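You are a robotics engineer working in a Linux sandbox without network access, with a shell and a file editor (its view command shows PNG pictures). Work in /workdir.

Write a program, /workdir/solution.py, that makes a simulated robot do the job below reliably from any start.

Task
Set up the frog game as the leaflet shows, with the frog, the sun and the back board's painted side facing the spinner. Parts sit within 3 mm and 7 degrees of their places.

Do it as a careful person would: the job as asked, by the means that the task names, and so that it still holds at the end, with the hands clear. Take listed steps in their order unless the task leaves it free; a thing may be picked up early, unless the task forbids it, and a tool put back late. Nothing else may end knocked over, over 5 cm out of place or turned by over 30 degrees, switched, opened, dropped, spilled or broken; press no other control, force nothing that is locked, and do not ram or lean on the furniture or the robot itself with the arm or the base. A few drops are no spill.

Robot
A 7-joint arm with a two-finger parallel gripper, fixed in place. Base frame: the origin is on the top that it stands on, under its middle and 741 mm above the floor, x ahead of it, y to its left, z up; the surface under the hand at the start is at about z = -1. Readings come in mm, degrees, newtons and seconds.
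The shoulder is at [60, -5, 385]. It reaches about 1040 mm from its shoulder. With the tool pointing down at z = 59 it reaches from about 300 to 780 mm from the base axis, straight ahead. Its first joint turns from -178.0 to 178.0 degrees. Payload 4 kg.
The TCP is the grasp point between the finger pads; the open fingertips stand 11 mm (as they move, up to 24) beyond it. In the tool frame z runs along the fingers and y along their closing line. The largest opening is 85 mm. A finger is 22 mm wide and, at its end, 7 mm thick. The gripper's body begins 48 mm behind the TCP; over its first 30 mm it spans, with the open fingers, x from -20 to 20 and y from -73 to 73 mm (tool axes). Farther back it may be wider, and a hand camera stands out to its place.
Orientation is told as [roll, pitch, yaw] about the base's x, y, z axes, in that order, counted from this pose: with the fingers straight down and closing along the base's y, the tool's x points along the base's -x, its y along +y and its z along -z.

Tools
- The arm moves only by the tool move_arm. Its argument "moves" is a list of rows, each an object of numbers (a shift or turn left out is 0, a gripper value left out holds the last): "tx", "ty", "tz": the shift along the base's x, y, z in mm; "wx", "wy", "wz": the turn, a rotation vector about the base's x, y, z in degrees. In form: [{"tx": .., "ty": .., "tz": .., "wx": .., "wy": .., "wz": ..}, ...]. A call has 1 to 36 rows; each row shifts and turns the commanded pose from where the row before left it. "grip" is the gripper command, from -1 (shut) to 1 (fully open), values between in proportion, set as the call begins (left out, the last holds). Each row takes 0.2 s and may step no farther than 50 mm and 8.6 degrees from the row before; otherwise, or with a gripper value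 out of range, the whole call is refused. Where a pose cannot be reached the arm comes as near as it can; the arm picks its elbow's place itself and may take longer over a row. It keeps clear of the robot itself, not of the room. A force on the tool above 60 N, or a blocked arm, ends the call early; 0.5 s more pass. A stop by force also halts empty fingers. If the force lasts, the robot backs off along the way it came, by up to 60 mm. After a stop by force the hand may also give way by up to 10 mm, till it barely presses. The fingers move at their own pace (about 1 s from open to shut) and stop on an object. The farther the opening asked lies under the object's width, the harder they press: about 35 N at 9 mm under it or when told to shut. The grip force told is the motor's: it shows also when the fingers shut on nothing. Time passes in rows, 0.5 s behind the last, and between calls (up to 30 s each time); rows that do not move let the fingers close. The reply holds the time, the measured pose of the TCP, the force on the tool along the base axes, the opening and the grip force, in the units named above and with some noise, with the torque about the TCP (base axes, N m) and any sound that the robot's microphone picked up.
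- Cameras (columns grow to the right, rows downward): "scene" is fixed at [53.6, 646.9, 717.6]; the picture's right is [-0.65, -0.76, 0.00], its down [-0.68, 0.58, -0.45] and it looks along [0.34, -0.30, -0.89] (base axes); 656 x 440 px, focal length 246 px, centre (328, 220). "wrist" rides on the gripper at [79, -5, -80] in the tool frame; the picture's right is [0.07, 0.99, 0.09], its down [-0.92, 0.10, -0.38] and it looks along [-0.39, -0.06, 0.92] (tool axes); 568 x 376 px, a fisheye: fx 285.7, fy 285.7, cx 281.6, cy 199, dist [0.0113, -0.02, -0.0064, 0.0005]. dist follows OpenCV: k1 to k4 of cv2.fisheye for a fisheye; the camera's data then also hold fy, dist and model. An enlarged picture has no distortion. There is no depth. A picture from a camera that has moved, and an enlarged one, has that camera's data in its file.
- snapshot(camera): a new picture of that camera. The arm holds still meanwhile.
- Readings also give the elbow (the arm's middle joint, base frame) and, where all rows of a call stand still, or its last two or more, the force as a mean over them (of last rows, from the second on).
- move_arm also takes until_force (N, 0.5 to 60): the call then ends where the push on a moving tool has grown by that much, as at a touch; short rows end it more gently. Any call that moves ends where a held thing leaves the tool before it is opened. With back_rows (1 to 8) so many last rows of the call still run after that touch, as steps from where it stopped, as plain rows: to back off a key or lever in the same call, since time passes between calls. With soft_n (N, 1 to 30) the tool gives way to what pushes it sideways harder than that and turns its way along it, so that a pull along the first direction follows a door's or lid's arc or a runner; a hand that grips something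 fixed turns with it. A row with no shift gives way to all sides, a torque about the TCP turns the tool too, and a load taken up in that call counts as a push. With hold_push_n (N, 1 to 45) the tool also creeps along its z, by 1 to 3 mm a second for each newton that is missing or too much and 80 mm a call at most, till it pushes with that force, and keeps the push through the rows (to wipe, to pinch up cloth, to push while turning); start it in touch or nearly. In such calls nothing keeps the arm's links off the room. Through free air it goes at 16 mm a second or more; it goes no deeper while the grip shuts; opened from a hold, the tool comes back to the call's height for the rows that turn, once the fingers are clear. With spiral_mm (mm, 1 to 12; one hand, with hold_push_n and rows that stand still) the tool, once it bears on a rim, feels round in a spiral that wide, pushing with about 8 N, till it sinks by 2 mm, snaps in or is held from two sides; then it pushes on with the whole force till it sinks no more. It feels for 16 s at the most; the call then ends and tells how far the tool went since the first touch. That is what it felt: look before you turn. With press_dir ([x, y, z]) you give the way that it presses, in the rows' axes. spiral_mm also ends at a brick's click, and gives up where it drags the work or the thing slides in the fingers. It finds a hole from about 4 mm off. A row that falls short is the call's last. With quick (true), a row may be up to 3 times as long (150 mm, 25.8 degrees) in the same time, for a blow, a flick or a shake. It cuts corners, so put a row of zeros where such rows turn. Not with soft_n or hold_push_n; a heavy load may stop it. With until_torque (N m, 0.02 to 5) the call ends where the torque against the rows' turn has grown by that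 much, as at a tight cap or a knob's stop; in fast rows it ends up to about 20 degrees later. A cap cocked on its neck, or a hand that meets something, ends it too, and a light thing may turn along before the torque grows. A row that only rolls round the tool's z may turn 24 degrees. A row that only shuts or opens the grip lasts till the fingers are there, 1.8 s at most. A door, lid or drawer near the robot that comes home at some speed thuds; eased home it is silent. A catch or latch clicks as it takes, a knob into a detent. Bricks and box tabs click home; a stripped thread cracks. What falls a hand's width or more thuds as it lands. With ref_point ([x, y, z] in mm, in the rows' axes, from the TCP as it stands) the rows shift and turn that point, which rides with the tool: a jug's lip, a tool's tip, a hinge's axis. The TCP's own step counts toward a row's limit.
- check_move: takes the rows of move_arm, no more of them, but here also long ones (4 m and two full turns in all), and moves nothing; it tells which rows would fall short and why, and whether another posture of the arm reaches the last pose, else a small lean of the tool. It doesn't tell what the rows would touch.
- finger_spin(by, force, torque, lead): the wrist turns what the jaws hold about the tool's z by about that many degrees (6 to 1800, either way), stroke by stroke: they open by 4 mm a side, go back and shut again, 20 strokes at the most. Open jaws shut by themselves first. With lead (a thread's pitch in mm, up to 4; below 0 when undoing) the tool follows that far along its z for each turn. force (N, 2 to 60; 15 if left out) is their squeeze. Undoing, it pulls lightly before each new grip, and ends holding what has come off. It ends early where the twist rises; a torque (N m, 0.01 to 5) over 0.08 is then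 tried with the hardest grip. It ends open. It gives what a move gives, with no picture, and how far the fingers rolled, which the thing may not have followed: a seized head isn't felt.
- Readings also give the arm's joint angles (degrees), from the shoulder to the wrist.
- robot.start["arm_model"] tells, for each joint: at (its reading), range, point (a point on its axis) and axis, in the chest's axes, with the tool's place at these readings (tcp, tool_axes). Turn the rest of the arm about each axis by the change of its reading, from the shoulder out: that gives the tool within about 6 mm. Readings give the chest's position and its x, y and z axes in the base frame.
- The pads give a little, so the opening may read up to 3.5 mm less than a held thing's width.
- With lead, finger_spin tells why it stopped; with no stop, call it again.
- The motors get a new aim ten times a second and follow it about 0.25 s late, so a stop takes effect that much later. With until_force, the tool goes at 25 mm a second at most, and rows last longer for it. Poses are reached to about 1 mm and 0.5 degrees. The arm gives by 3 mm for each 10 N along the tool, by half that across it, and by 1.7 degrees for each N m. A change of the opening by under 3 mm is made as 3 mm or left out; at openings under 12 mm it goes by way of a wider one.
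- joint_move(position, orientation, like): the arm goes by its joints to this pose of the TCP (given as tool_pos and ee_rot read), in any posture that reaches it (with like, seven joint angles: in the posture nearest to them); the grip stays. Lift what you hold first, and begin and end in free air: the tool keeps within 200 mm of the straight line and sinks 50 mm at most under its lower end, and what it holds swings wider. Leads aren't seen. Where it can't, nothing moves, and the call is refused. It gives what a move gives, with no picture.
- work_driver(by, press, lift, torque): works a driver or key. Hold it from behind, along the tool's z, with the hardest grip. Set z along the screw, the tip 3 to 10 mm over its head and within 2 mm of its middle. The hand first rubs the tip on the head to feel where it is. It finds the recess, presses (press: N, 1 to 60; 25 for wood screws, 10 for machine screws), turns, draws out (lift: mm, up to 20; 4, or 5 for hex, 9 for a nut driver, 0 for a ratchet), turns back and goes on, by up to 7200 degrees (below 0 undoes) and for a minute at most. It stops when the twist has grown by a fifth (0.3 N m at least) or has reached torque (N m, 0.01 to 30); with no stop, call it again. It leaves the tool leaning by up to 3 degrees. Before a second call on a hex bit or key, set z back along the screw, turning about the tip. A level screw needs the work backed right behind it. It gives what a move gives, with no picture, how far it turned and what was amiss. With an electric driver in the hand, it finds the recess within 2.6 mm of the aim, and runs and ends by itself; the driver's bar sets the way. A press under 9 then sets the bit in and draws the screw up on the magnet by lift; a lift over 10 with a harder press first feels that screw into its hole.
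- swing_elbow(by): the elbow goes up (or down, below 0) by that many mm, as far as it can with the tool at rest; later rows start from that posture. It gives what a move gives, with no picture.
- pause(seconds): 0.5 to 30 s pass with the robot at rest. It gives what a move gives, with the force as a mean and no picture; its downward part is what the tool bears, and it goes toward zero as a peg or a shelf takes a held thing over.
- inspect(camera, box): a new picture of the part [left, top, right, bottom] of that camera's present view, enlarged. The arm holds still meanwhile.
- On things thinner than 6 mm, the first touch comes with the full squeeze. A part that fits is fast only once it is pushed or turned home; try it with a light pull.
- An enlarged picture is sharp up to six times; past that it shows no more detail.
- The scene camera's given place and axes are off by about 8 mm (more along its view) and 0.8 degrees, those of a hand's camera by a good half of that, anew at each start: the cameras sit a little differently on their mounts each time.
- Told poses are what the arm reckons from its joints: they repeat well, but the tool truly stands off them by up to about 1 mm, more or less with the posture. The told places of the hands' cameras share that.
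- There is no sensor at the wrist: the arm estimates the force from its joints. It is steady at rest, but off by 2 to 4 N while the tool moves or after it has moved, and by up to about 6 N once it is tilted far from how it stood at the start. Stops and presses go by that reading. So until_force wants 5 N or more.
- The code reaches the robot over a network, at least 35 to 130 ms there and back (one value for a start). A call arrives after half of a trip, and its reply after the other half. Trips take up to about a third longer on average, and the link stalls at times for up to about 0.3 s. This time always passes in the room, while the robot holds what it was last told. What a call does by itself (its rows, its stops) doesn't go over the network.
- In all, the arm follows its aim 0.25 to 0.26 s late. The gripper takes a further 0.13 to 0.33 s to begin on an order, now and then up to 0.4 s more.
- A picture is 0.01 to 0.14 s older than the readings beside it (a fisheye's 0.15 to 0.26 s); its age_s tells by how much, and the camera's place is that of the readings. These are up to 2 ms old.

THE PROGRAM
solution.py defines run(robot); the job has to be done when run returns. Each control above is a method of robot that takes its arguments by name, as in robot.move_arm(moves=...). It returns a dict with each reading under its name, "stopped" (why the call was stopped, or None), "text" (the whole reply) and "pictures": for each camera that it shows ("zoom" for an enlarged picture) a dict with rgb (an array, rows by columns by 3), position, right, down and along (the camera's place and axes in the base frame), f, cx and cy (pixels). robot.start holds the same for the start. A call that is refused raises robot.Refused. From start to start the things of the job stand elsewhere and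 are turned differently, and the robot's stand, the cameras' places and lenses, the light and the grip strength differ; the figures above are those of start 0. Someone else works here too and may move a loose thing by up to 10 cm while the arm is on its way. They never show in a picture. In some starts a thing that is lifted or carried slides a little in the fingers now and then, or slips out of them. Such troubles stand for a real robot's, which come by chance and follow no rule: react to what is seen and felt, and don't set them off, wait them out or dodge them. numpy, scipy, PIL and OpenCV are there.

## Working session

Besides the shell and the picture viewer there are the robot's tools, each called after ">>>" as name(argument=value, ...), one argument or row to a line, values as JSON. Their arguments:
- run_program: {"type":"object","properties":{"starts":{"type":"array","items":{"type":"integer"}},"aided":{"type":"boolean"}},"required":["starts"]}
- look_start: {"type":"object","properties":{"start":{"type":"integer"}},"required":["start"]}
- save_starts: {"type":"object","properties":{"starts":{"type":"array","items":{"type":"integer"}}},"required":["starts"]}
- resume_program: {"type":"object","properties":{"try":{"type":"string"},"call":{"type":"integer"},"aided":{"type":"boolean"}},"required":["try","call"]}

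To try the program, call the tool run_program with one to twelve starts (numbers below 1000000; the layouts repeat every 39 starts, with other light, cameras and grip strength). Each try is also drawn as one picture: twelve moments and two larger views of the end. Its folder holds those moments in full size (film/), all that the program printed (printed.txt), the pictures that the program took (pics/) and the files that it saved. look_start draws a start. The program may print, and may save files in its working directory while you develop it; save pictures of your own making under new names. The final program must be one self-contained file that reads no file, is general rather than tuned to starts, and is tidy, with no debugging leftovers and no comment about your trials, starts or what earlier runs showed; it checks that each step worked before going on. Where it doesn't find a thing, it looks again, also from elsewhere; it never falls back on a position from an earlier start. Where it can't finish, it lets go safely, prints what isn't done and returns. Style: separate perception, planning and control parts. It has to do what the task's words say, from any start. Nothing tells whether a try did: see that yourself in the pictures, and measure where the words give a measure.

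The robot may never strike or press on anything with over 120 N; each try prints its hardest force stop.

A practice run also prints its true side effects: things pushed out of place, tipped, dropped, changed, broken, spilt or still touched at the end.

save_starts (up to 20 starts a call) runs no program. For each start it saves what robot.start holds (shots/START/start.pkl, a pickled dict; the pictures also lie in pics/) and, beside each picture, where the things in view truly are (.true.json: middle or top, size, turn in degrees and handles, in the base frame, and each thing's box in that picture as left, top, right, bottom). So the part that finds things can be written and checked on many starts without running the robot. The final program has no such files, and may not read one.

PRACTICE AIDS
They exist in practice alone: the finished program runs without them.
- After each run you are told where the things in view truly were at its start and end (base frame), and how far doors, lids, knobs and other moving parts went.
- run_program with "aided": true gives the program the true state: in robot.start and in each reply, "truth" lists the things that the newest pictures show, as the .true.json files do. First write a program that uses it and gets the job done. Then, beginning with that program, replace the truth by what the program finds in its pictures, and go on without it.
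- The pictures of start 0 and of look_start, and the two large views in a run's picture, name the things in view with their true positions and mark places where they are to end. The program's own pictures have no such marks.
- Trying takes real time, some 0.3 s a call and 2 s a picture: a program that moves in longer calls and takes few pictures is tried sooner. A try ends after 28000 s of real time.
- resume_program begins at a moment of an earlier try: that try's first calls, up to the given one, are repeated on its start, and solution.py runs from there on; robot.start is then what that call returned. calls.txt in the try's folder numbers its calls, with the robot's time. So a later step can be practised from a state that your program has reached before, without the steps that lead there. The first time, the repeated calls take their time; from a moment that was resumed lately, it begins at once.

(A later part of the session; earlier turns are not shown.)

```bash
cd /workdir; for R in $(ls -d runs/* | tail -7); do echo $R; grep -e ^spot -e ^calib -e 'frog game deck' -e check -e REF $R/log.txt | cut -c1-200; done
```

```text
runs/012_start0
spot [288. 404.  52.] -87.99999999999999 1.12 0.49472084
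calib [-0.67 -0.88 -7.48] [ 0.53 -0.12  0.08] [288.51 416.45  57.53] -86.56 1.0471 0.9950657894736842 0.3419765000000001
[{'name': 'frog game deck', 'centre': [294.0, 418.0, 28.0], 'size': [276.0, 213.0, 58.0], 'yaw': -87.0, 'tilt': 0, 'foot_top_z': [-1.0, 57.0]}]
runs/012_start11
spot [580.  36.  52.] -148.00000000000003 0.94 0.52205453
calib [ 1.8  -3.   -2.42] [ 0.86 -0.58 -0.07] [588.64  44.91  48.34] -150.12 0.8956 0.6842105263157895 0.35139319999999996
[{'name': 'frog game deck', 'centre': [596.0, 42.0, 19.0], 'size': [243.0, 187.0, 51.0], 'yaw': -150.0, 'tilt': 0, 'foot_top_z': [-6.0, 45.0]}]
runs/012_start12
spot [428. 160.  52.] -123.99999999999997 1.06 0.5360948
calib [-0.47 -0.73 -0.98] [-0.32  0.17  0.04] [425.43 164.25  55.36] -124.41 1.0085 0.9978070175438597 0.35416009999999987
[{'name': 'frog game deck', 'centre': [429.0, 161.0, 28.0], 'size': [263.0, 202.0, 56.0], 'yaw': -124.0, 'tilt': 0, 'foot_top_z': [0.0, 55.0]}]
runs/012_start2
spot [452.  -4.  52.] -140.0 1.0 0.51554203
calib [-1.48 -1.27  1.56] [0.37 0.66 0.33] [455.27  -6.81  44.59] -141.9 0.9794 0.9989035087719298 0.34986267000000004
[{'name': 'frog game deck', 'centre': [458.0, -11.0, 18.0], 'size': [255.0, 196.0, 54.0], 'yaw': -142.0, 'tilt': 0, 'foot_top_z': [-9.0, 45.0]}]
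runs/012_start21
spot [372. 380.  52.] -104.0 1.06 0.46202409000000005
calib [-2.49  2.52  1.63] [-0.1  -0.07 -0.25] [357.72 388.49  51.27] -103.95 1.0492 0.9977888336097291 0.33853389999999983
[{'name': 'frog game deck', 'centre': [363.0, 388.0, 22.0], 'size': [280.0, 215.0, 59.0], 'yaw': -104.0, 'tilt': 0, 'foot_top_z': [-8.0, 51.0]}]
  #114 check would fall short: row 22, 23, 24, 25, 26, 27, 28, 29 (row 22: the arm would meet the robot's body; short by 4.0 mm and 1.0 degrees; another posture of the arm reaches the last pose)
runs/012_start26
spot [460. 156.  52.] -123.99999999999997 1.0 0.514494469
calib [-0.81 -4.81 -5.89] [-0.57  0.49  0.09] [460.18 154.4   50.35] -124.95 1.0214 0.9967105263157895 0.3507846000000001
[{'name': 'frog game deck', 'centre': [464.0, 150.0, 22.0], 'size': [266.0, 205.0, 56.0], 'yaw': -125.0, 'tilt': 0, 'foot_top_z': [-6.0, 51.0]}]
runs/012_start30
spot [472. -76.  52.] -144.00000000000003 1.06 0.5273507289999999
calib [ 1.29 -1.88  5.51] [ 0.21  0.21 -0.41] [477.07 -70.83  47.44] -142.36 1.0098 0.9950657894736842 0.37408142999999994
[{'name': 'frog game deck', 'centre': [480.0, -75.0, 20.0], 'size': [263.0, 202.0, 56.0], 'yaw': -142.0, 'tilt': 0, 'foot_top_z': [-8.0, 47.0]}]
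```

```bash
cd /workdir && ls -la . src dev runs && nproc && free -g
```

```text
.:
total 76
drwxr-xr-x  8 agent agent  4096 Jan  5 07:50 .
drwxr-xr-x 22 root  root   4096 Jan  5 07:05 ..
drwxr-xr-x  2 agent agent  4096 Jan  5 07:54 dev
drwxr-xr-x  2 agent agent  4096 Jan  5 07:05 pics
drwxr-xr-x 18 agent agent  4096 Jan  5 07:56 runs
drwxr-xr-x 42 agent agent  4096 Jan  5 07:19 shots
-rw-r--r--  1 agent agent 39320 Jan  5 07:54 solution.py
drwxr-xr-x  2 agent agent  4096 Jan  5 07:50 src
drwxr-xr-x  3 agent agent  4096 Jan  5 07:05 start0

dev:
total 21528
drwxr-xr-x 2 agent agent    4096 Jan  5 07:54 .
drwxr-xr-x 8 agent agent    4096 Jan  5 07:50 ..
-rw-r--r-- 1 agent agent    4183 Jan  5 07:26 ba0.py
-rw-r--r-- 1 agent agent    2724 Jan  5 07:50 collect.py
-rw-r--r-- 1 agent agent    3298 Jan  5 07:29 exp_arm.py
-rw-r--r-- 1 agent agent    1777 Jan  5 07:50 hooks.py
-rw-r--r-- 1 agent agent    2933 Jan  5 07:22 lib0.py
-rw-r--r-- 1 agent agent     659 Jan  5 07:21 mont.py
-rw-r--r-- 1 agent agent    1481 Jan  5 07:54 off.py
-rw-r--r-- 1 agent agent     622 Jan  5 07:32 recs.py
-rw-r--r-- 1 agent agent    1372 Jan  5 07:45 rect.py
-rw-r--r-- 1 agent agent    1080 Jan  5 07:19 sheet.py
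-rw-r--r-- 1 agent agent 3797639 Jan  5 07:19 sheet0.png
-rw-r--r-- 1 agent agent 3800345 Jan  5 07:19 sheet16.png
-rw-r--r-- 1 agent agent 3669068 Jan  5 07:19 sheet24.png
-rw-r--r-- 1 agent agent 3539417 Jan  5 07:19 sheet32.png
-rw-r--r-- 1 agent agent 3710048 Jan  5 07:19 sheet8.png
-rw-r--r-- 1 agent agent 3462503 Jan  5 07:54 v.png

runs:
total 72
drwxr-xr-x 18 agent agent 4096 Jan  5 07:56 .
drwxr-xr-x  8 agent agent 4096 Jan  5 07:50 ..
drwxr-xr-x  3 agent agent 4096 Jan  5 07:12 002_start1
drwxr-xr-x  4 agent agent 4096 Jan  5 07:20 004_start0
drwxr-xr-x  4 agent agent 4096 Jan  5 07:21 005_start0
drwxr-xr-x  4 agent agent 4096 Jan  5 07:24 006_start0
drwxr-xr-x  4 agent agent 4096 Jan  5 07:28 007_start3
drwxr-xr-x  4 agent agent 4096 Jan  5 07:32 008_start8
drwxr-xr-x  4 agent agent 4096 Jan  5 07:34 009_start8
drwxr-xr-x  4 agent agent 4096 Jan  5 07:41 010_start47
drwxr-xr-x  4 agent agent 4096 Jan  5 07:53 011_start4
drwxr-xr-x  4 agent agent 4096 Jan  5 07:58 012_start0
drwxr-xr-x  4 agent agent 4096 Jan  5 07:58 012_start11
drwxr-xr-x  4 agent agent 4096 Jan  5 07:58 012_start12
drwxr-xr-x  4 agent agent 4096 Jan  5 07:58 012_start2
drwxr-xr-x  4 agent agent 4096 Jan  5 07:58 012_start21
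drwxr-xr-x  4 agent agent 4096 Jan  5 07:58 012_start26
drwxr-xr-x  4 agent agent 4096 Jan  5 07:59 012_start30

src:
total 52
drwxr-xr-x 2 agent agent  4096 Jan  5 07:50 .
drwxr-xr-x 8 agent agent  4096 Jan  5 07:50 ..
-rw-r--r-- 1 agent agent  2793 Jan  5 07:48 00_head.py
-rw-r--r-- 1 agent agent 10047 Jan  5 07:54 10_models.py
-rw-r--r-- 1 agent agent 10728 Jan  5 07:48 20_camera.py
-rw-r--r-- 1 agent agent  6373 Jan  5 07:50 40_motion.py
-rw-r--r-- 1 agent agent  4878 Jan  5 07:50 60_arm.py
2
               total        used        free      shared  buff/cache   available
Mem:               3           0           3           0           0           3
Swap:              0           0           0
```

```bash
cd /workdir && cat src/00_head.py src/10_models.py
```

```text
"""Sets up the frog game in the leaflet's order: frog, posts, spinner, bridges, back board, sun.

Parts of this file: geometry, models, perception, planning, control, and the job itself.
Poses are 4 x 4 matrices, in mm; angles are in degrees.
"""
import functools
import itertools
from dataclasses import dataclass, field

import cv2
import numpy as np
from scipy.ndimage import gaussian_filter1d
from scipy.spatial import ConvexHull
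from scipy.spatial.transform import Rotation


class StepFailed(Exception):
    """A step did not give the result that it should."""


# ======================================================================================
# Geometry
# ======================================================================================

def shift(x=0.0, y=0.0, z=0.0):
    pose = np.eye(4)
    pose[:3, 3] = x, y, z
    return pose


def turn(x=0.0, y=0.0, z=0.0):
    """The turn by a rotation vector."""
    pose = np.eye(4)
    pose[:3, :3] = cv2.Rodrigues(np.radians([float(x), float(y), float(z)]))[0]
    return pose


def nudge(six):
    """The pose made of a shift (three numbers) and a rotation vector (three more)."""
    pose = turn(*six[3:6])
    pose[:3, 3] = six[:3]
    return pose


def rotvec(pose):
    return Rotation.from_matrix(pose[:3, :3]).as_rotvec(degrees=True)


def inverse(pose):
    back = np.eye(4)
    back[:3, :3] = pose[:3, :3].T
    back[:3, 3] = -pose[:3, :3].T @ pose[:3, 3]
    return back


def apply(pose, points):
    return np.asarray(points, float) @ pose[:3, :3].T + pose[:3, 3]


def unit(vectors):
    vectors = np.asarray(vectors, float)
    return vectors / np.maximum(np.linalg.norm(vectors, axis=-1, keepdims=True), 1e-12)


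def moved(pose, six):
    """The pose shifted along, and turned on the spot about, the axes that it is given in."""
    result = turn(*six[3:6]) @ pose
    result[:3, 3] = pose[:3, 3] + six[:3]
    return result


def raised(pose, height):
    return shift(z=height) @ pose


def difference(first, second):
    """Distance and angle between two poses."""
    between = inverse(first) @ second
    return np.linalg.norm(between[:3, 3]), np.linalg.norm(rotvec(between))


def wrap(angle):
    return (angle + 180.0) % 360.0 - 180.0


def heading(vector):
    return np.degrees(np.arctan2(vector[1], vector[0]))


def angle_between(first, second):
    return np.degrees(np.arccos(np.clip(unit(first) @ unit(second), -1.0, 1.0)))


def swing(start, end):
    """The shortest turn that takes one direction into another."""
    axis = np.cross(start, end)
    if np.linalg.norm(axis) < 1e-9:
        axis = np.cross(start, [0.0, 1.0, 0.0] if abs(start[1]) < 0.9 else [1.0, 0.0, 0.0])
    return turn(*unit(axis) * angle_between(start, end))


UP = np.array([0.0, 0.0, 1.0])
FINGERS_DOWN = turn(y=180)


# ======================================================================================
# Models: the game's pieces at their nominal size, and the hand
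# ======================================================================================
# A part's origin is where it bears on its seat; z is up and its front looks along -y.

def box(xs, ys, zs, bevel=0.0):
    """Corners of a box between the given pairs of limits."""
    limits = np.sort(np.array([xs, ys, zs], float), axis=1)
    corners = []
    for axis in range(3 if bevel else 1):
        inset = limits + [bevel, -bevel]
        inset[axis] = limits[axis]
        corners += itertools.product(*inset)
    return np.array(corners)


def both(half):
    return -half, half


def prism(outline, thickness):
    """An outline of (x, z) pairs, drawn out along y."""
    return np.array([(x, y, z) for x, z in outline for y in both(thickness / 2)], float)


def ring(count):
    angles = np.arange(count) * 2 * np.pi / count
    return np.c_[np.cos(angles), np.sin(angles)]


def column(section, levels, x=0.0):
    """A section of (x, y) pairs, stacked at levels of (height, x factor, y factor)."""
    return np.array([(x + a * u, b * v, z) for z, a, b in levels for u, v in section], float)


def ellipsoid(centre, radii, pitch=0.0):
    levels = [(np.sin(a), np.cos(a), np.cos(a)) for a in np.radians(np.arange(-81, 82, 18))]
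    return apply(shift(*centre) @ turn(x=pitch), column(ring(20), levels) * radii)


SQUARE = [(1, 1), (-1, 1), (-1, -1), (1, -1)]
PEG = 13.0


def peg(section, half_x, half_y, x=0.0):
    return column(section, [(0, half_x, half_y), (3 - PEG, half_x, half_y),
                            (-PEG, half_x - 1.7, half_y - 1.7)], x)


class Shape:
    """A union of convex pieces. The first ones wear the thing's paint; the trim does not."""

    def __init__(self, painted, trim=(), pegs=(), scale=1.0):
        self.pieces = [np.asarray(p, float) * scale for p in (*painted, *trim, *pegs)]
        self.painted = len(painted)
        self.unsunk = len(painted) + len(trim)
        self.corners = np.vstack(self.pieces)
        self.starts = np.cumsum([0] + [len(p) for p in self.pieces])
        self.bounds = np.array([(p.min(axis=0), p.max(axis=0)) for p in self.pieces])
        body = self.bounds[:self.painted]
        self.middle = (body.min(axis=(0, 1)) + body.max(axis=(0, 1))) / 2
        self.radius = np.linalg.norm(self.corners - self.middle, axis=1).max()

    def planes(self):
        return [np.unique(ConvexHull(p).equations.round(4), axis=0) for p in self.pieces]

    def skin(self):
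        """Points a few mm apart all over the surface."""
        points = []
        for piece in self.pieces:
            spacing = 2.5 if np.ptp(piece, axis=0).min() < 32 else 7.0
            cloud = []
            for a, b, c in piece[ConvexHull(piece).simplices]:
                count = int(max(np.linalg.norm([b - a, c - a, c - b], axis=1)) / spacing) + 1
                i, j = np.triu_indices(count + 1)
                cloud.append(a + np.outer(i, b - a) / count + np.outer(j - i, c - a) / count)
            cloud = np.vstack(cloud)
            points.append(cloud[np.unique(np.round(cloud / spacing), axis=0, return_index=True)[1]])
        return np.vstack(points)

    def distance(self, other, pose, enough):
        """About how far another shape at a pose is from this one (below 0: inside), up to enough."""
        corners = apply(pose, other.corners)
        apart = np.maximum(self.bounds[:, 0] - corners.max(axis=0),
                           corners.min(axis=0) - self.bounds[:, 1]).max(axis=1)
        near = np.flatnonzero(apart < enough)
        points = apply(pose, other.skin) if len(near) else None
        for index in near:
            (low, high), planes = self.bounds[index], self.planes[index]
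            close = points[np.all((points > low - enough) & (points < high + enough), axis=1)]
            if len(close):
                enough = min(enough, (close @ planes[:, :3].T + planes[:, 3]).max(axis=1).min())
        return enough

    def hides(self, eye, points, margin):
        """Which points are out of the eye's sight behind the shape, grown by a margin."""
        hidden = np.zeros(len(points), bool)
        for planes in self.planes[:self.unsunk]:
            start = planes[:, :3] @ eye + planes[:, 3] - margin
            slope = (points - eye) @ planes[:, :3].T
            cross = -start / np.where(np.abs(slope) < 1e-9, 1e-9, slope)
            enter = np.where(slope < 0, cross, 0.0).max(axis=1)
            leave = np.where(slope < 0, 1.0, cross).min(axis=1)
            hidden |= (enter > 0) & (enter < np.minimum(leave, 1.0))
        return hidden


@dataclass(eq=False)
class Thing:
    """A shape at its place in the base frame. A bulky one is a large, plain block."""
    shape: Shape
    pose: np.ndarray = None
    bulky: bool = False


def frog_shape(scale):
    painted = [column(ring(28), [(0, 26, 32), (4.5, 26, 32)]),
               ellipsoid((0, 7, 20.5), (18, 23, 14.5), -30),
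               ellipsoid((0, -13, 23), (18.5, 20, 3.5), 10),
               ellipsoid((0, -9, 38), (18.5, 19, 6.5), -30)]
    for side in both(1):
        painted += [ellipsoid((side * 19.5, 12, 14), (6.3, 16, 10)),
                    ellipsoid((side * 11, -8, 44), (5.3, 5.3, 5.3)),
                    ellipsoid((side * 14, -16, 13), (3.6, 3.6, 10))]
    mouth = ellipsoid((0, -10, 31), (15, 13, 8))
    return Shape(painted, [mouth], [peg(ring(12), 4, 4, x) for x in both(14)], scale)


def post_shape(scale):
    painted = [box(both(7), both(8), (0, 26.5), 0.5)]
    for side in both(1):
        painted.append(np.vstack([box(both(7), (side * 3, side * 8), (25, 35), 0.5),
                                  box(both(7), (side * 5.3, side * 8), (34, 38), 0.5)]))
    return Shape(painted, [], [peg(SQUARE, 5, 5)], scale)


def spinner_shape(scale):
    blades = [apply(turn(x=a), box(both(23), both(18), both(1.4), 0.4)) for a in both(45)]
    axle = apply(turn(y=90), column(ring(12), [(z, 2.5, 2.5) for z in both(44)]))
    return Shape(blades, [axle], [], scale)


def bridge_shape(scale):
    section = box((19.5, 28.5), both(8), both(0.5), 0.5) * [1, 1, 0]
    joints = [section] + [apply(shift(z=12) @ turn(y=-22.5 * i), section) for i in range(9)]
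    joints.append(section * [-1, 1, 1])
    painted = [np.unique(np.vstack(pair), axis=0) for pair in zip(joints, joints[1:])]
    return Shape(painted, [], [peg(ring(12), 3.6, 3.6, x) for x in both(24)], scale)


def tenon():
    return peg(SQUARE, 8, 3) * [1, 1, -1]


def back_board_shape(scale):
    half = np.array([(110, 0), (110, 50), (75, 66), (30, 75)], float)
    inset = half - 0.6 * np.array([(1, -1), (1, 0.6), (0.3, 1), (0.1, 1)])
    panel = np.vstack([prism(np.vstack([h, h * [-1, 1]]), t) for h, t in ((half, 12.8), (inset, 14))])
    return Shape([panel], [tenon() + [0, 0, 75]], [peg(SQUARE, 15, 4, x) for x in both(70)], scale)


def sun_shape(scale):
    centre = shift(z=39.5)
    ray = prism([(-5.2, 19.3), (5.2, 19.3), (0.7, 25), (-0.7, 25), (0, 0)], 8)
    painted = [box(both(14), both(7), (0, 16), 0.5), apply(centre, prism(ring(24) * 19.5, 8))]
    painted += [apply(centre @ turn(y=30 * i), ray) for i in range(12)]
    return Shape(painted, [], [], scale)


DECK_HALF = (130.0, 100.0)
DECK_HEIGHT = 55.0
TRAY_HEIGHT = 16.0
# The deck's holes, each mirrored in x: (x, y, radius) and (x, y, half length, half width).
ROUND_HOLES = [(103, 35, 15), (56, 23, 15), (89, -45, 15), (0, -55, 15),
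               (14, 23, 4.7), (65, -45, 4.3), (113, -45, 4.3)]
SQUARE_HOLES = [(70, 88, 15.7, 4.7), (33, -55, 5.7, 5.7)]


def deck_shape(scale):
    """The deck's origin is the middle of its top."""
    return Shape([box(both(DECK_HALF[0]), both(DECK_HALF[1]), (-DECK_HEIGHT, 0))], scale=scale)


def deck_rims():
    """Points on the rims of the deck's holes, and the way from each into its hole."""
    points, inward = [], []
    for x, y, radius in ROUND_HOLES:
        spokes = ring(24 if radius > 10 else 12)
        for mirrored in {x, -x}:
            points.append(spokes * radius + [mirrored, y])
            inward.append(-spokes)
    for (x, y, *half), side, spoke in itertools.product(SQUARE_HOLES, both(1), ring(4)):
        along = np.outer(np.linspace(-0.6, 0.6, 4), spoke[::-1])
        points.append((spoke + along) * half + [side * x, y])
        inward.append(np.tile(-spoke, (4, 1)))
    return tuple(np.pad(np.vstack(rows), ((0, 0), (0, 1))) for rows in (points, inward))


def fingertip(gap):
    """How far the fingertips stand beyond the TCP: the fingers swing on parallel links."""
    return np.sqrt(57.5 ** 2 - (gap / 2 - 5.7) ** 2) - 33.0


@functools.lru_cache(maxsize=None)
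def hand_shape(gap):
    """The hand in the tool frame, at an opening in whole mm."""
    tip, inner = fingertip(gap), gap / 2
    finger = [np.vstack([box(both(11), (inner, inner + 7.5), (tip - 37.5, tip - 4)),
                         box(both(7.5), (inner, inner + 7.5), (tip - 1, tip))]),
              box(both(7.5), (inner + 2, inner + 13.5), (tip - 42, tip - 6)),
              np.vstack([box(both(14), (inner + 2, inner + 14), (tip - 50, tip - 38)),
                         box(both(14), (inner + 21, inner + 32), (tip - 57, tip - 47)),
                         box(both(14), (25, 61 + gap / 9), (-90, -60 - gap / 4))]),
              np.vstack([box(both(19.5), (inner + 2, inner + 13), (tip - 50, tip - 39)),
                         box(both(19.5), (7, 20), (-84, -72))])]
    body = [np.vstack([box(both(18), both(22), (-70, -62)),
                       column(ring(12), [(-86, 39, 44), (-135, 40, 44)])]),
            column(ring(12), [(-130, 47, 47), (-350, 52, 52)]),
            box((-72, -35), both(22), (-138, -88)),
            np.vstack([box((60, 108), both(24), (-118, -70)), box((35, 40), both(8), (-135, -120))]),
            box((40, 94), both(46), (-180, -143))]
    return Shape(finger + [piece * [1, -1, 1] for piece in finger] + body)
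```

```bash
cd /workdir && cat src/20_camera.py src/40_motion.py
```

```text
# ======================================================================================
# Perception: pictures and edge fitting
# ======================================================================================

def camera_pose(picture):
    pose = shift(*picture["position"])
    axes = np.column_stack([picture[name] for name in ("right", "down", "along")])
    pose[:3, :3] = Rotation.from_matrix(axes).as_matrix()
    return pose


class HandCamera:
    """The wrist camera's lens, its told place on the tool, and the error of that place."""

    def __init__(self, picture, tool):
        self.told = inverse(tool) @ camera_pose(picture)
        self.error = np.eye(4)
        self.focal = picture["f"]
        self.centre = np.array([picture["cx"], picture["cy"]])
        self.distortion = picture["dist"]
        self.size = np.array(picture["rgb"].shape[1::-1])

    @property
    def mount(self):
        return self.told @ self.error

    def frame(self, points):
        """The box in the fisheye picture around points given in the tool frame."""
        rays = apply(inverse(self.mount), points)
        angle = np.minimum(np.arctan2(np.hypot(rays[:, 0], rays[:, 1]), rays[:, 2]), 1.2)
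        bent = angle * (1 + sum(k * angle ** (2 * i + 2) for i, k in enumerate(self.distortion)))
        pixels = self.centre + self.focal * bent[:, None] * unit(rays[:, :2])
        low = np.clip(pixels.min(axis=0), 0, self.size - 40)
        high = np.clip(pixels.max(axis=0), low + 40, self.size)
        return [float(v) for v in (*low, *high)]


class View:
    """An enlarged, distortion-free picture from the wrist camera."""

    def __init__(self, picture, camera, gap):
        self.rgb = picture["rgb"].astype(np.float32)
        self.focal = picture["f"]
        self.centre = np.array([picture["cx"], picture["cy"]]) - 0.5
        self.size = np.array(self.rgb.shape[1::-1])
        self.tool = camera_pose(picture) @ inverse(camera.told)
        self.camera = camera
        self.hand = hand_shape(int(round(gap)))
        self.paints = {}

    @property
    def pose(self):
        return self.tool @ self.camera.mount

    def pixels(self, rays):
        """Where points given in the camera's frame show."""
        return rays[..., :2] / np.maximum(rays[..., 2:], 1.0) * self.focal + self.centre

    def project(self, points):
        return self.pixels(apply(inverse(self.pose), points))

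    def shows(self, rays, blockers=(), margin=1.5):
        """Which points, given in the camera's frame, are in the picture and in plain sight."""
        pixels = self.pixels(rays)
        seen = np.all((pixels > 4) & (pixels < self.size - 5), axis=1) & (rays[:, 2] > 20)
        for shape, pose in [(self.hand, self.tool)] + [(b.shape, b.pose) for b in blockers]:
            local = inverse(pose) @ self.pose
            points = apply(local, rays)
            beside = np.cross(unit(points - local[:3, 3]), shape.middle - local[:3, 3])
            near = seen & (np.linalg.norm(beside, axis=1) < shape.radius + margin)
            if near.any():
                seen[near] = ~shape.hides(local[:3, 3], points[near], margin)
        return seen


def sample(image, pixels):
    """The image's values at a 2-D array of pixel positions."""
    pixels = pixels.astype(np.float32)
    return cv2.remap(image, pixels[..., 0], pixels[..., 1], cv2.INTER_LINEAR,
                     borderMode=cv2.BORDER_REPLICATE)


@dataclass
class Edges:
    """Model points, with the places and normals of the picture edges that were found for them."""
    points: np.ndarray
    pixels: np.ndarray
    normals: np.ndarray
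    sought: int


def trace(view, points, pixels, normals, reach, strength):
    """Looks along each normal, within a reach in pixels, for the best edge.

    strength(view, lines) rates every spot on the lines; 1 and more counts as an edge.
    """
    if not len(points):
        return Edges(points, pixels, normals, 0)
    steps = np.arange(-np.ceil(reach) - 5, np.ceil(reach) + 5.1, 0.5)
    rating = strength(view, pixels[:, None] + steps[:, None] * normals[:, None])[:, 9:-9]
    steps = steps[10:-10]
    before, level, after = rating[:, :-2], rating[:, 1:-1], rating[:, 2:]
    peaks = (level >= before) & (level > after) & (level >= 1)
    best = np.argmax(peaks * np.sqrt(np.abs(level)) * np.exp(-0.7 * (steps / reach) ** 2), axis=1)
    found = peaks[np.arange(len(best)), best]
    before, level, after = (values[found, best[found]] for values in (before, level, after))
    offset = steps[best[found]] + 0.25 * (before - after) / (before - 2 * level + after)
    return Edges(points[found], pixels[found] + offset[:, None] * normals[found], normals[found],
                 len(points))


@dataclass
class Fit:
    values: np.ndarray
    matched: int
    sought: int

    @property
    def support(self):
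        """The share of the visible outline that lies on picture edges."""
        return self.matched / max(self.sought, 12)


def fit_edges(views, place, find, spreads, reaches):
    """Fits values so that a model's edges fall on those in the pictures.

    place(values, index) gives the model's pose in a view's camera frame, and find(view, pose,
    reach) the edges near it. The values start at 0 and are expected within their spreads; the
    search narrows through the reaches (mm).
    """
    spreads = np.asarray(spreads, float)
    values = np.zeros(len(spreads))

    def misses(trial, edges):
        rows = []
        for index, (view, found) in enumerate(zip(views, edges)):
            rays = apply(place(trial, index), found.points)
            rows.append(np.sum((view.pixels(rays) - found.pixels) * found.normals, axis=1))
        return np.concatenate(rows)

    for reach in reaches:
        edges, grain = [], []
        for index, view in enumerate(views):
            pose = place(values, index)
            edges.append(find(view, pose, reach))
            grain.append(apply(pose, edges[-1].points)[:, 2] / view.focal)
        grain = np.concatenate(grain)
        tolerance = np.maximum(0.5, 0.25 * reach / grain)
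        for _ in range(3):
            miss = misses(values, edges)
            slopes = np.column_stack([(misses(values + step, edges) - miss) / 1e-3
                                      for step in np.diag(spreads * 1e-3)])
            weighted = slopes.T * (0.1 / (tolerance ** 2 + miss ** 2))
            values = values - spreads * np.linalg.solve(weighted @ slopes + np.eye(len(values)),
                                                        weighted @ miss + values / spreads)
    close = np.abs(misses(values, edges)) < np.maximum(1.2, 0.5 / grain)
    return Fit(values, int(close.sum()), sum(found.sought for found in edges))


# ======================================================================================
# Perception: the deck
# ======================================================================================

RIMS, RIMS_INWARD = deck_rims()


def darkening(view, lines):
    light = sample(view.rgb, lines)[..., 1]
    return -gaussian_filter1d(light, 1.6, axis=1, order=1) / 1.2


def rim_edges(view, pose, reach, blockers=()):
    """The rims of the deck's holes; the pose includes the deck's scale."""
    seen = view.shows(apply(pose, RIMS), blockers)
    points, inward = RIMS[seen], RIMS_INWARD[seen]
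    pixels, along, across = (view.pixels(apply(pose, points + 0.1 * step))
                             for step in (0, np.cross(inward, UP), inward))
    normals = unit((along - pixels)[:, ::-1] * [1, -1])
    normals *= np.sign(np.sum(normals * (across - pixels), axis=1, keepdims=True))
    return trace(view, points, pixels, normals, max(2.5, reach * view.focal / max(pose[2, 3], 80)),
                 darkening)


def scaled(scale):
    return np.diag([scale, scale, scale, 1.0])


def spot_deck(view, height):
    """The rough pose and scale that best explain the green in a picture, seen at a height."""
    cell, half, low = 4.0, 50, np.array([-400.0, -900.0])
    grid = np.stack(np.meshgrid(np.arange(400), np.arange(500)), axis=-1) * cell + low
    pixels = view.project(np.dstack([grid, np.full(grid.shape[:2], height)]))
    red, green, blue = np.moveaxis(np.log(sample(cv2.blur(view.rgb, (2, 2)), pixels) + 8), -1, 0)
    top = np.clip((green - red) / 0.25, 0, 1) * (green > blue - 0.15)
    top = (top * np.all((pixels > 0) & (pixels < view.size), axis=-1)).astype(np.float32)
    x, y = np.meshgrid(*[np.arange(-200.0, 201.0)] * 2)
    outside = np.maximum(np.abs(x) - DECK_HALF[0], np.abs(y) - DECK_HALF[1])
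    pattern = np.select([outside < 0, outside < 18], [1.0, -1.5], 0.0).astype(np.float32)
    for hole_x, hole_y, radius in ROUND_HOLES:
        pattern[np.hypot(np.abs(x) - hole_x, y - hole_y) < radius] = -3.0
    pattern = cv2.blur(pattern, (4, 4))
    best = (-np.inf, None, None)
    for scale, yaw in itertools.product((0.88, 0.94, 1.0, 1.06, 1.12), range(0, 360, 4)):
        warp = turn(z=yaw)[:2, :2] * scale / cell
        template = cv2.warpAffine(pattern, np.c_[warp, half - warp @ [200, 200]], (2 * half + 1,) * 2)
        _, score, _, corner = cv2.minMaxLoc(cv2.matchTemplate(top, template / scale ** 2, cv2.TM_CCORR))
        if score > best[0]:
            best = (score, shift(*(np.add(corner, half) * cell + low), height) @ turn(z=yaw), scale)
    return best[1:]


def fit_deck(views, pose, scale, blockers=(), reaches=(6, 3, 1.5, 0.8), rise=3.0):
    """The deck's pose near a guess, and the fit; rise is the doubt about its height."""
    def placed(values):
        return moved(pose, np.r_[values[:3], 0, 0, values[3]])

    cameras = [inverse(view.pose) for view in views]
    fit = fit_edges(views, lambda values, i: cameras[i] @ placed(values) @ scaled(scale),
                    functools.partial(rim_edges, blockers=blockers), [8, 8, rise, 4], reaches)
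    return placed(fit.values), fit


def calibrate(views, pose, scale):
    """Finds the camera's mounting error together with the deck's pose and scale.

    Each view may also be off a little by itself, as the arm's told poses are.
    """
    camera = views[0].camera
    cameras = [inverse(view.pose) for view in views]

    def placed(values):
        return moved(pose, np.r_[values[6:9], 0, 0, values[9]])

    def place(values, i):
        return (inverse(nudge(values[:6] + values[11 + 6 * i:17 + 6 * i])) @ cameras[i]
                @ placed(values) @ scaled(scale + values[10]))

    spreads = [5, 5, 10, 0.7, 0.7, 0.7, 15, 15, 15, 4, 0.06]
    spreads += [0.25, 0.25, 0.25, 0.06, 0.06, 0.06] * len(views)
    fit = fit_edges(views, place, rim_edges, spreads, (12, 9, 6, 3, 1.5, 0.8))
    return camera.error @ nudge(fit.values[:6]), placed(fit.values), scale + fit.values[10], fit


# ======================================================================================
# Planning: reach, clearance, routes and viewpoints
# ======================================================================================

SHOULDER = np.array([60.0, 0.0, 385.0])
UPPER_ARM, FOREARM, HAND = 420.8, 314.4, 309.5
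WRIST_RANGE = (256.0, 727.0)
OPEN = 85


def wrist_of(tool):
    return tool[:3, 3] - HAND * tool[:3, 2] - SHOULDER


def posture(tool):
    """The joint angles for a tool pose, with the elbow up."""
    wrist = wrist_of(tool)
    cosine = (wrist @ wrist - UPPER_ARM ** 2 - FOREARM ** 2) / (2 * UPPER_ARM * FOREARM)
    elbow = np.arccos(np.clip(cosine, -1, 1))
    shoulder = (np.arctan2(np.hypot(*wrist[:2]), wrist[2])
                - np.arctan2(FOREARM * np.sin(elbow), UPPER_ARM + FOREARM * np.cos(elbow)))
    shoulder, elbow = np.degrees([shoulder, elbow])
    rest = turn(y=-shoulder - elbow) @ turn(z=-heading(wrist)) @ tool
    roll = (heading(rest[:3, 2]) + 90) % 180 - 90
    rest = turn(z=-roll) @ rest
    bend = heading([rest[2, 2], rest[0, 2]])
    spin = heading(-(turn(y=-bend) @ rest)[:3, 0])
    return np.array([heading(wrist), shoulder, 0.0, elbow, -roll, bend, -spin])


def strain(tool):
    """How awkward a tool pose is for the arm; infinite if it is out of reach."""
    stretch = np.linalg.norm(wrist_of(tool))
    if not WRIST_RANGE[0] <= stretch <= WRIST_RANGE[1]:
        return np.inf
    roll, bend, spin = np.abs(posture(tool)[4:])
    spin = max(spin, abs(to_polar(tool)[5]))
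    if bend > 108 or spin > 166:
        return np.inf
    return (max(0, stretch - 712) / 15 + max(0, 275 - stretch) / 25
            + max(0, spin - 135) / 20 + max(0, roll - 45) / 45)


def to_polar(tool):
    """Wrist radius, bearing, TCP height, sideways and inward lean, and spin.

    The last joint is in the middle of its range at spin 0, with the camera on the outer side.
    """
    wrist = wrist_of(tool)
    local = turn(z=-heading(wrist)) @ tool
    lean = swing(-UP, local[:3, 2])
    return np.r_[np.hypot(*wrist[:2]), heading(wrist), tool[2, 3], rotvec(lean)[:2],
                 heading((inverse(lean) @ local)[:3, 0])]


def attitude(bearing, sideways, inward, spin):
    return turn(z=bearing) @ turn(sideways, inward) @ turn(z=spin + 180) @ FINGERS_DOWN


def from_polar(polar):
    """The tool pose for polar values, with the wrist drawn into the arm's range."""
    radius, bearing, height = polar[:3]
    tool = attitude(bearing, *polar[3:])
    above = height - HAND * tool[2, 2] - SHOULDER[2]
    limits = np.sqrt(np.maximum(np.add(WRIST_RANGE, both(3)) ** 2 - above ** 2, 0))
    tool[:3, 3] = SHOULDER + turn(z=bearing)[:3, 0] * np.clip(radius, *limits) + HAND * tool[:3, 2]
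    tool[2, 3] = height
    return tool


def clearance(shape, pose, things, enough=40.0):
    """The least distance from a shape to any of the things, or enough if it is more."""
    least = enough
    for thing in things:
        relative = inverse(pose) @ thing.pose
        if thing.bulky:
            least = min(least, thing.shape.distance(shape, inverse(relative), least))
        else:
            least = min(least, shape.distance(thing.shape, relative, least))
    return least


def polar_steps(corners):
    """Tool poses in short steps along a chain of polar values."""
    poses = []
    for start, end in zip(corners, corners[1:]):
        count = int(np.ceil(np.max(np.abs(end - start) / [20, 2.5, 20, 6, 6, 8])))
        poses += [from_polar(start + (end - start) * (i + 1) / count) for i in range(count)]
    return poses


def route(start, goal, load, things):
    """The lowest clear way between tool poses; load lists (shape, pose in the tool frame)."""
    def room(tool, enough):
        return min(clearance(shape, tool @ pose, things, enough) for shape, pose in load)

    first, last = to_polar(start), to_polar(goal)
    needed = min(room(start, 17.0), room(goal, 17.0)) - 3.0
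    for level in np.arange(min(first[2], last[2]), max(first[2], last[2], 400) + 21, 20):
        over = [np.r_[polar[:2], max(level, polar[2]), polar[3:]] for polar in (first, last)]
        if all(room(tool, needed + 1) >= needed for tool in polar_steps(over)):
            return polar_steps([first, *over, last])[:-1] + [goal]
    raise StepFailed("there is no clear way for the hand")


def aimed(tool, mount, target, ray, distance):
    """The tool's attitude, placed so that its camera has the target along a ray of the tool."""
    placed = tool.copy()
    placed[:3, 3] = target - tool[:3, :3] @ (mount[:3, 3] + distance * unit(ray))
    return placed


def viewpoint(now, mount, target, radius, distance, sight, things, spin=None, slack=True):
    """A tool pose from which a ball is in clear view, about along the wanted line of sight.

    With slack, the ball may show off the middle of the picture, so the tool need not lean.
    """
    spread = np.degrees(np.arctan2(radius, distance))
    free = np.maximum([22 - spread, 42 - spread], 0) * slack
    bearing = heading(target - SHOULDER)
    spin = to_polar(now)[5] if spin is None else spin
    options = []
    for sideways, inward, more in itertools.product((0, -22, 22), (0, -12, -24, -36, -48, 12, 24),
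                                                    (0, -30, 30, -60, 60, -90, 90)):
        tool = attitude(bearing, sideways, inward, np.clip(spin + more, -150, 150))
        wanted = tool[:3, :3].T @ sight
        angles = np.clip(np.degrees(np.arctan2(wanted[:2], wanted[2])) + [10, 0], -free, free)
        ray = np.r_[np.tan(np.radians(angles - [10, 0])), 1]
        askew = angle_between(ray, wanted) / 3 + np.hypot(sideways, inward) / 20 + abs(more) / 30
        for farther in (1.0, 1.3, 1.7):
            options.append((askew + 8 * (farther - 1), aimed(tool, mount, target, ray, distance * farther)))
    best = (np.inf, None)
    for cost, tool in sorted(options, key=lambda option: option[0]):
        if cost >= best[0]:
            break
        cost += strain(tool)
        if cost < best[0] and clearance(hand_shape(OPEN), tool, things, 21) > 20:
            best = (cost, tool)
    if best[1] is None:
        raise StepFailed("there is no place to look from")
    return best[1]


def slanted(bearing, slant):
    """A line of sight that goes down, leaning towards a bearing."""
    return (turn(z=bearing) @ turn(y=-slant))[:3, :3] @ -UP
```

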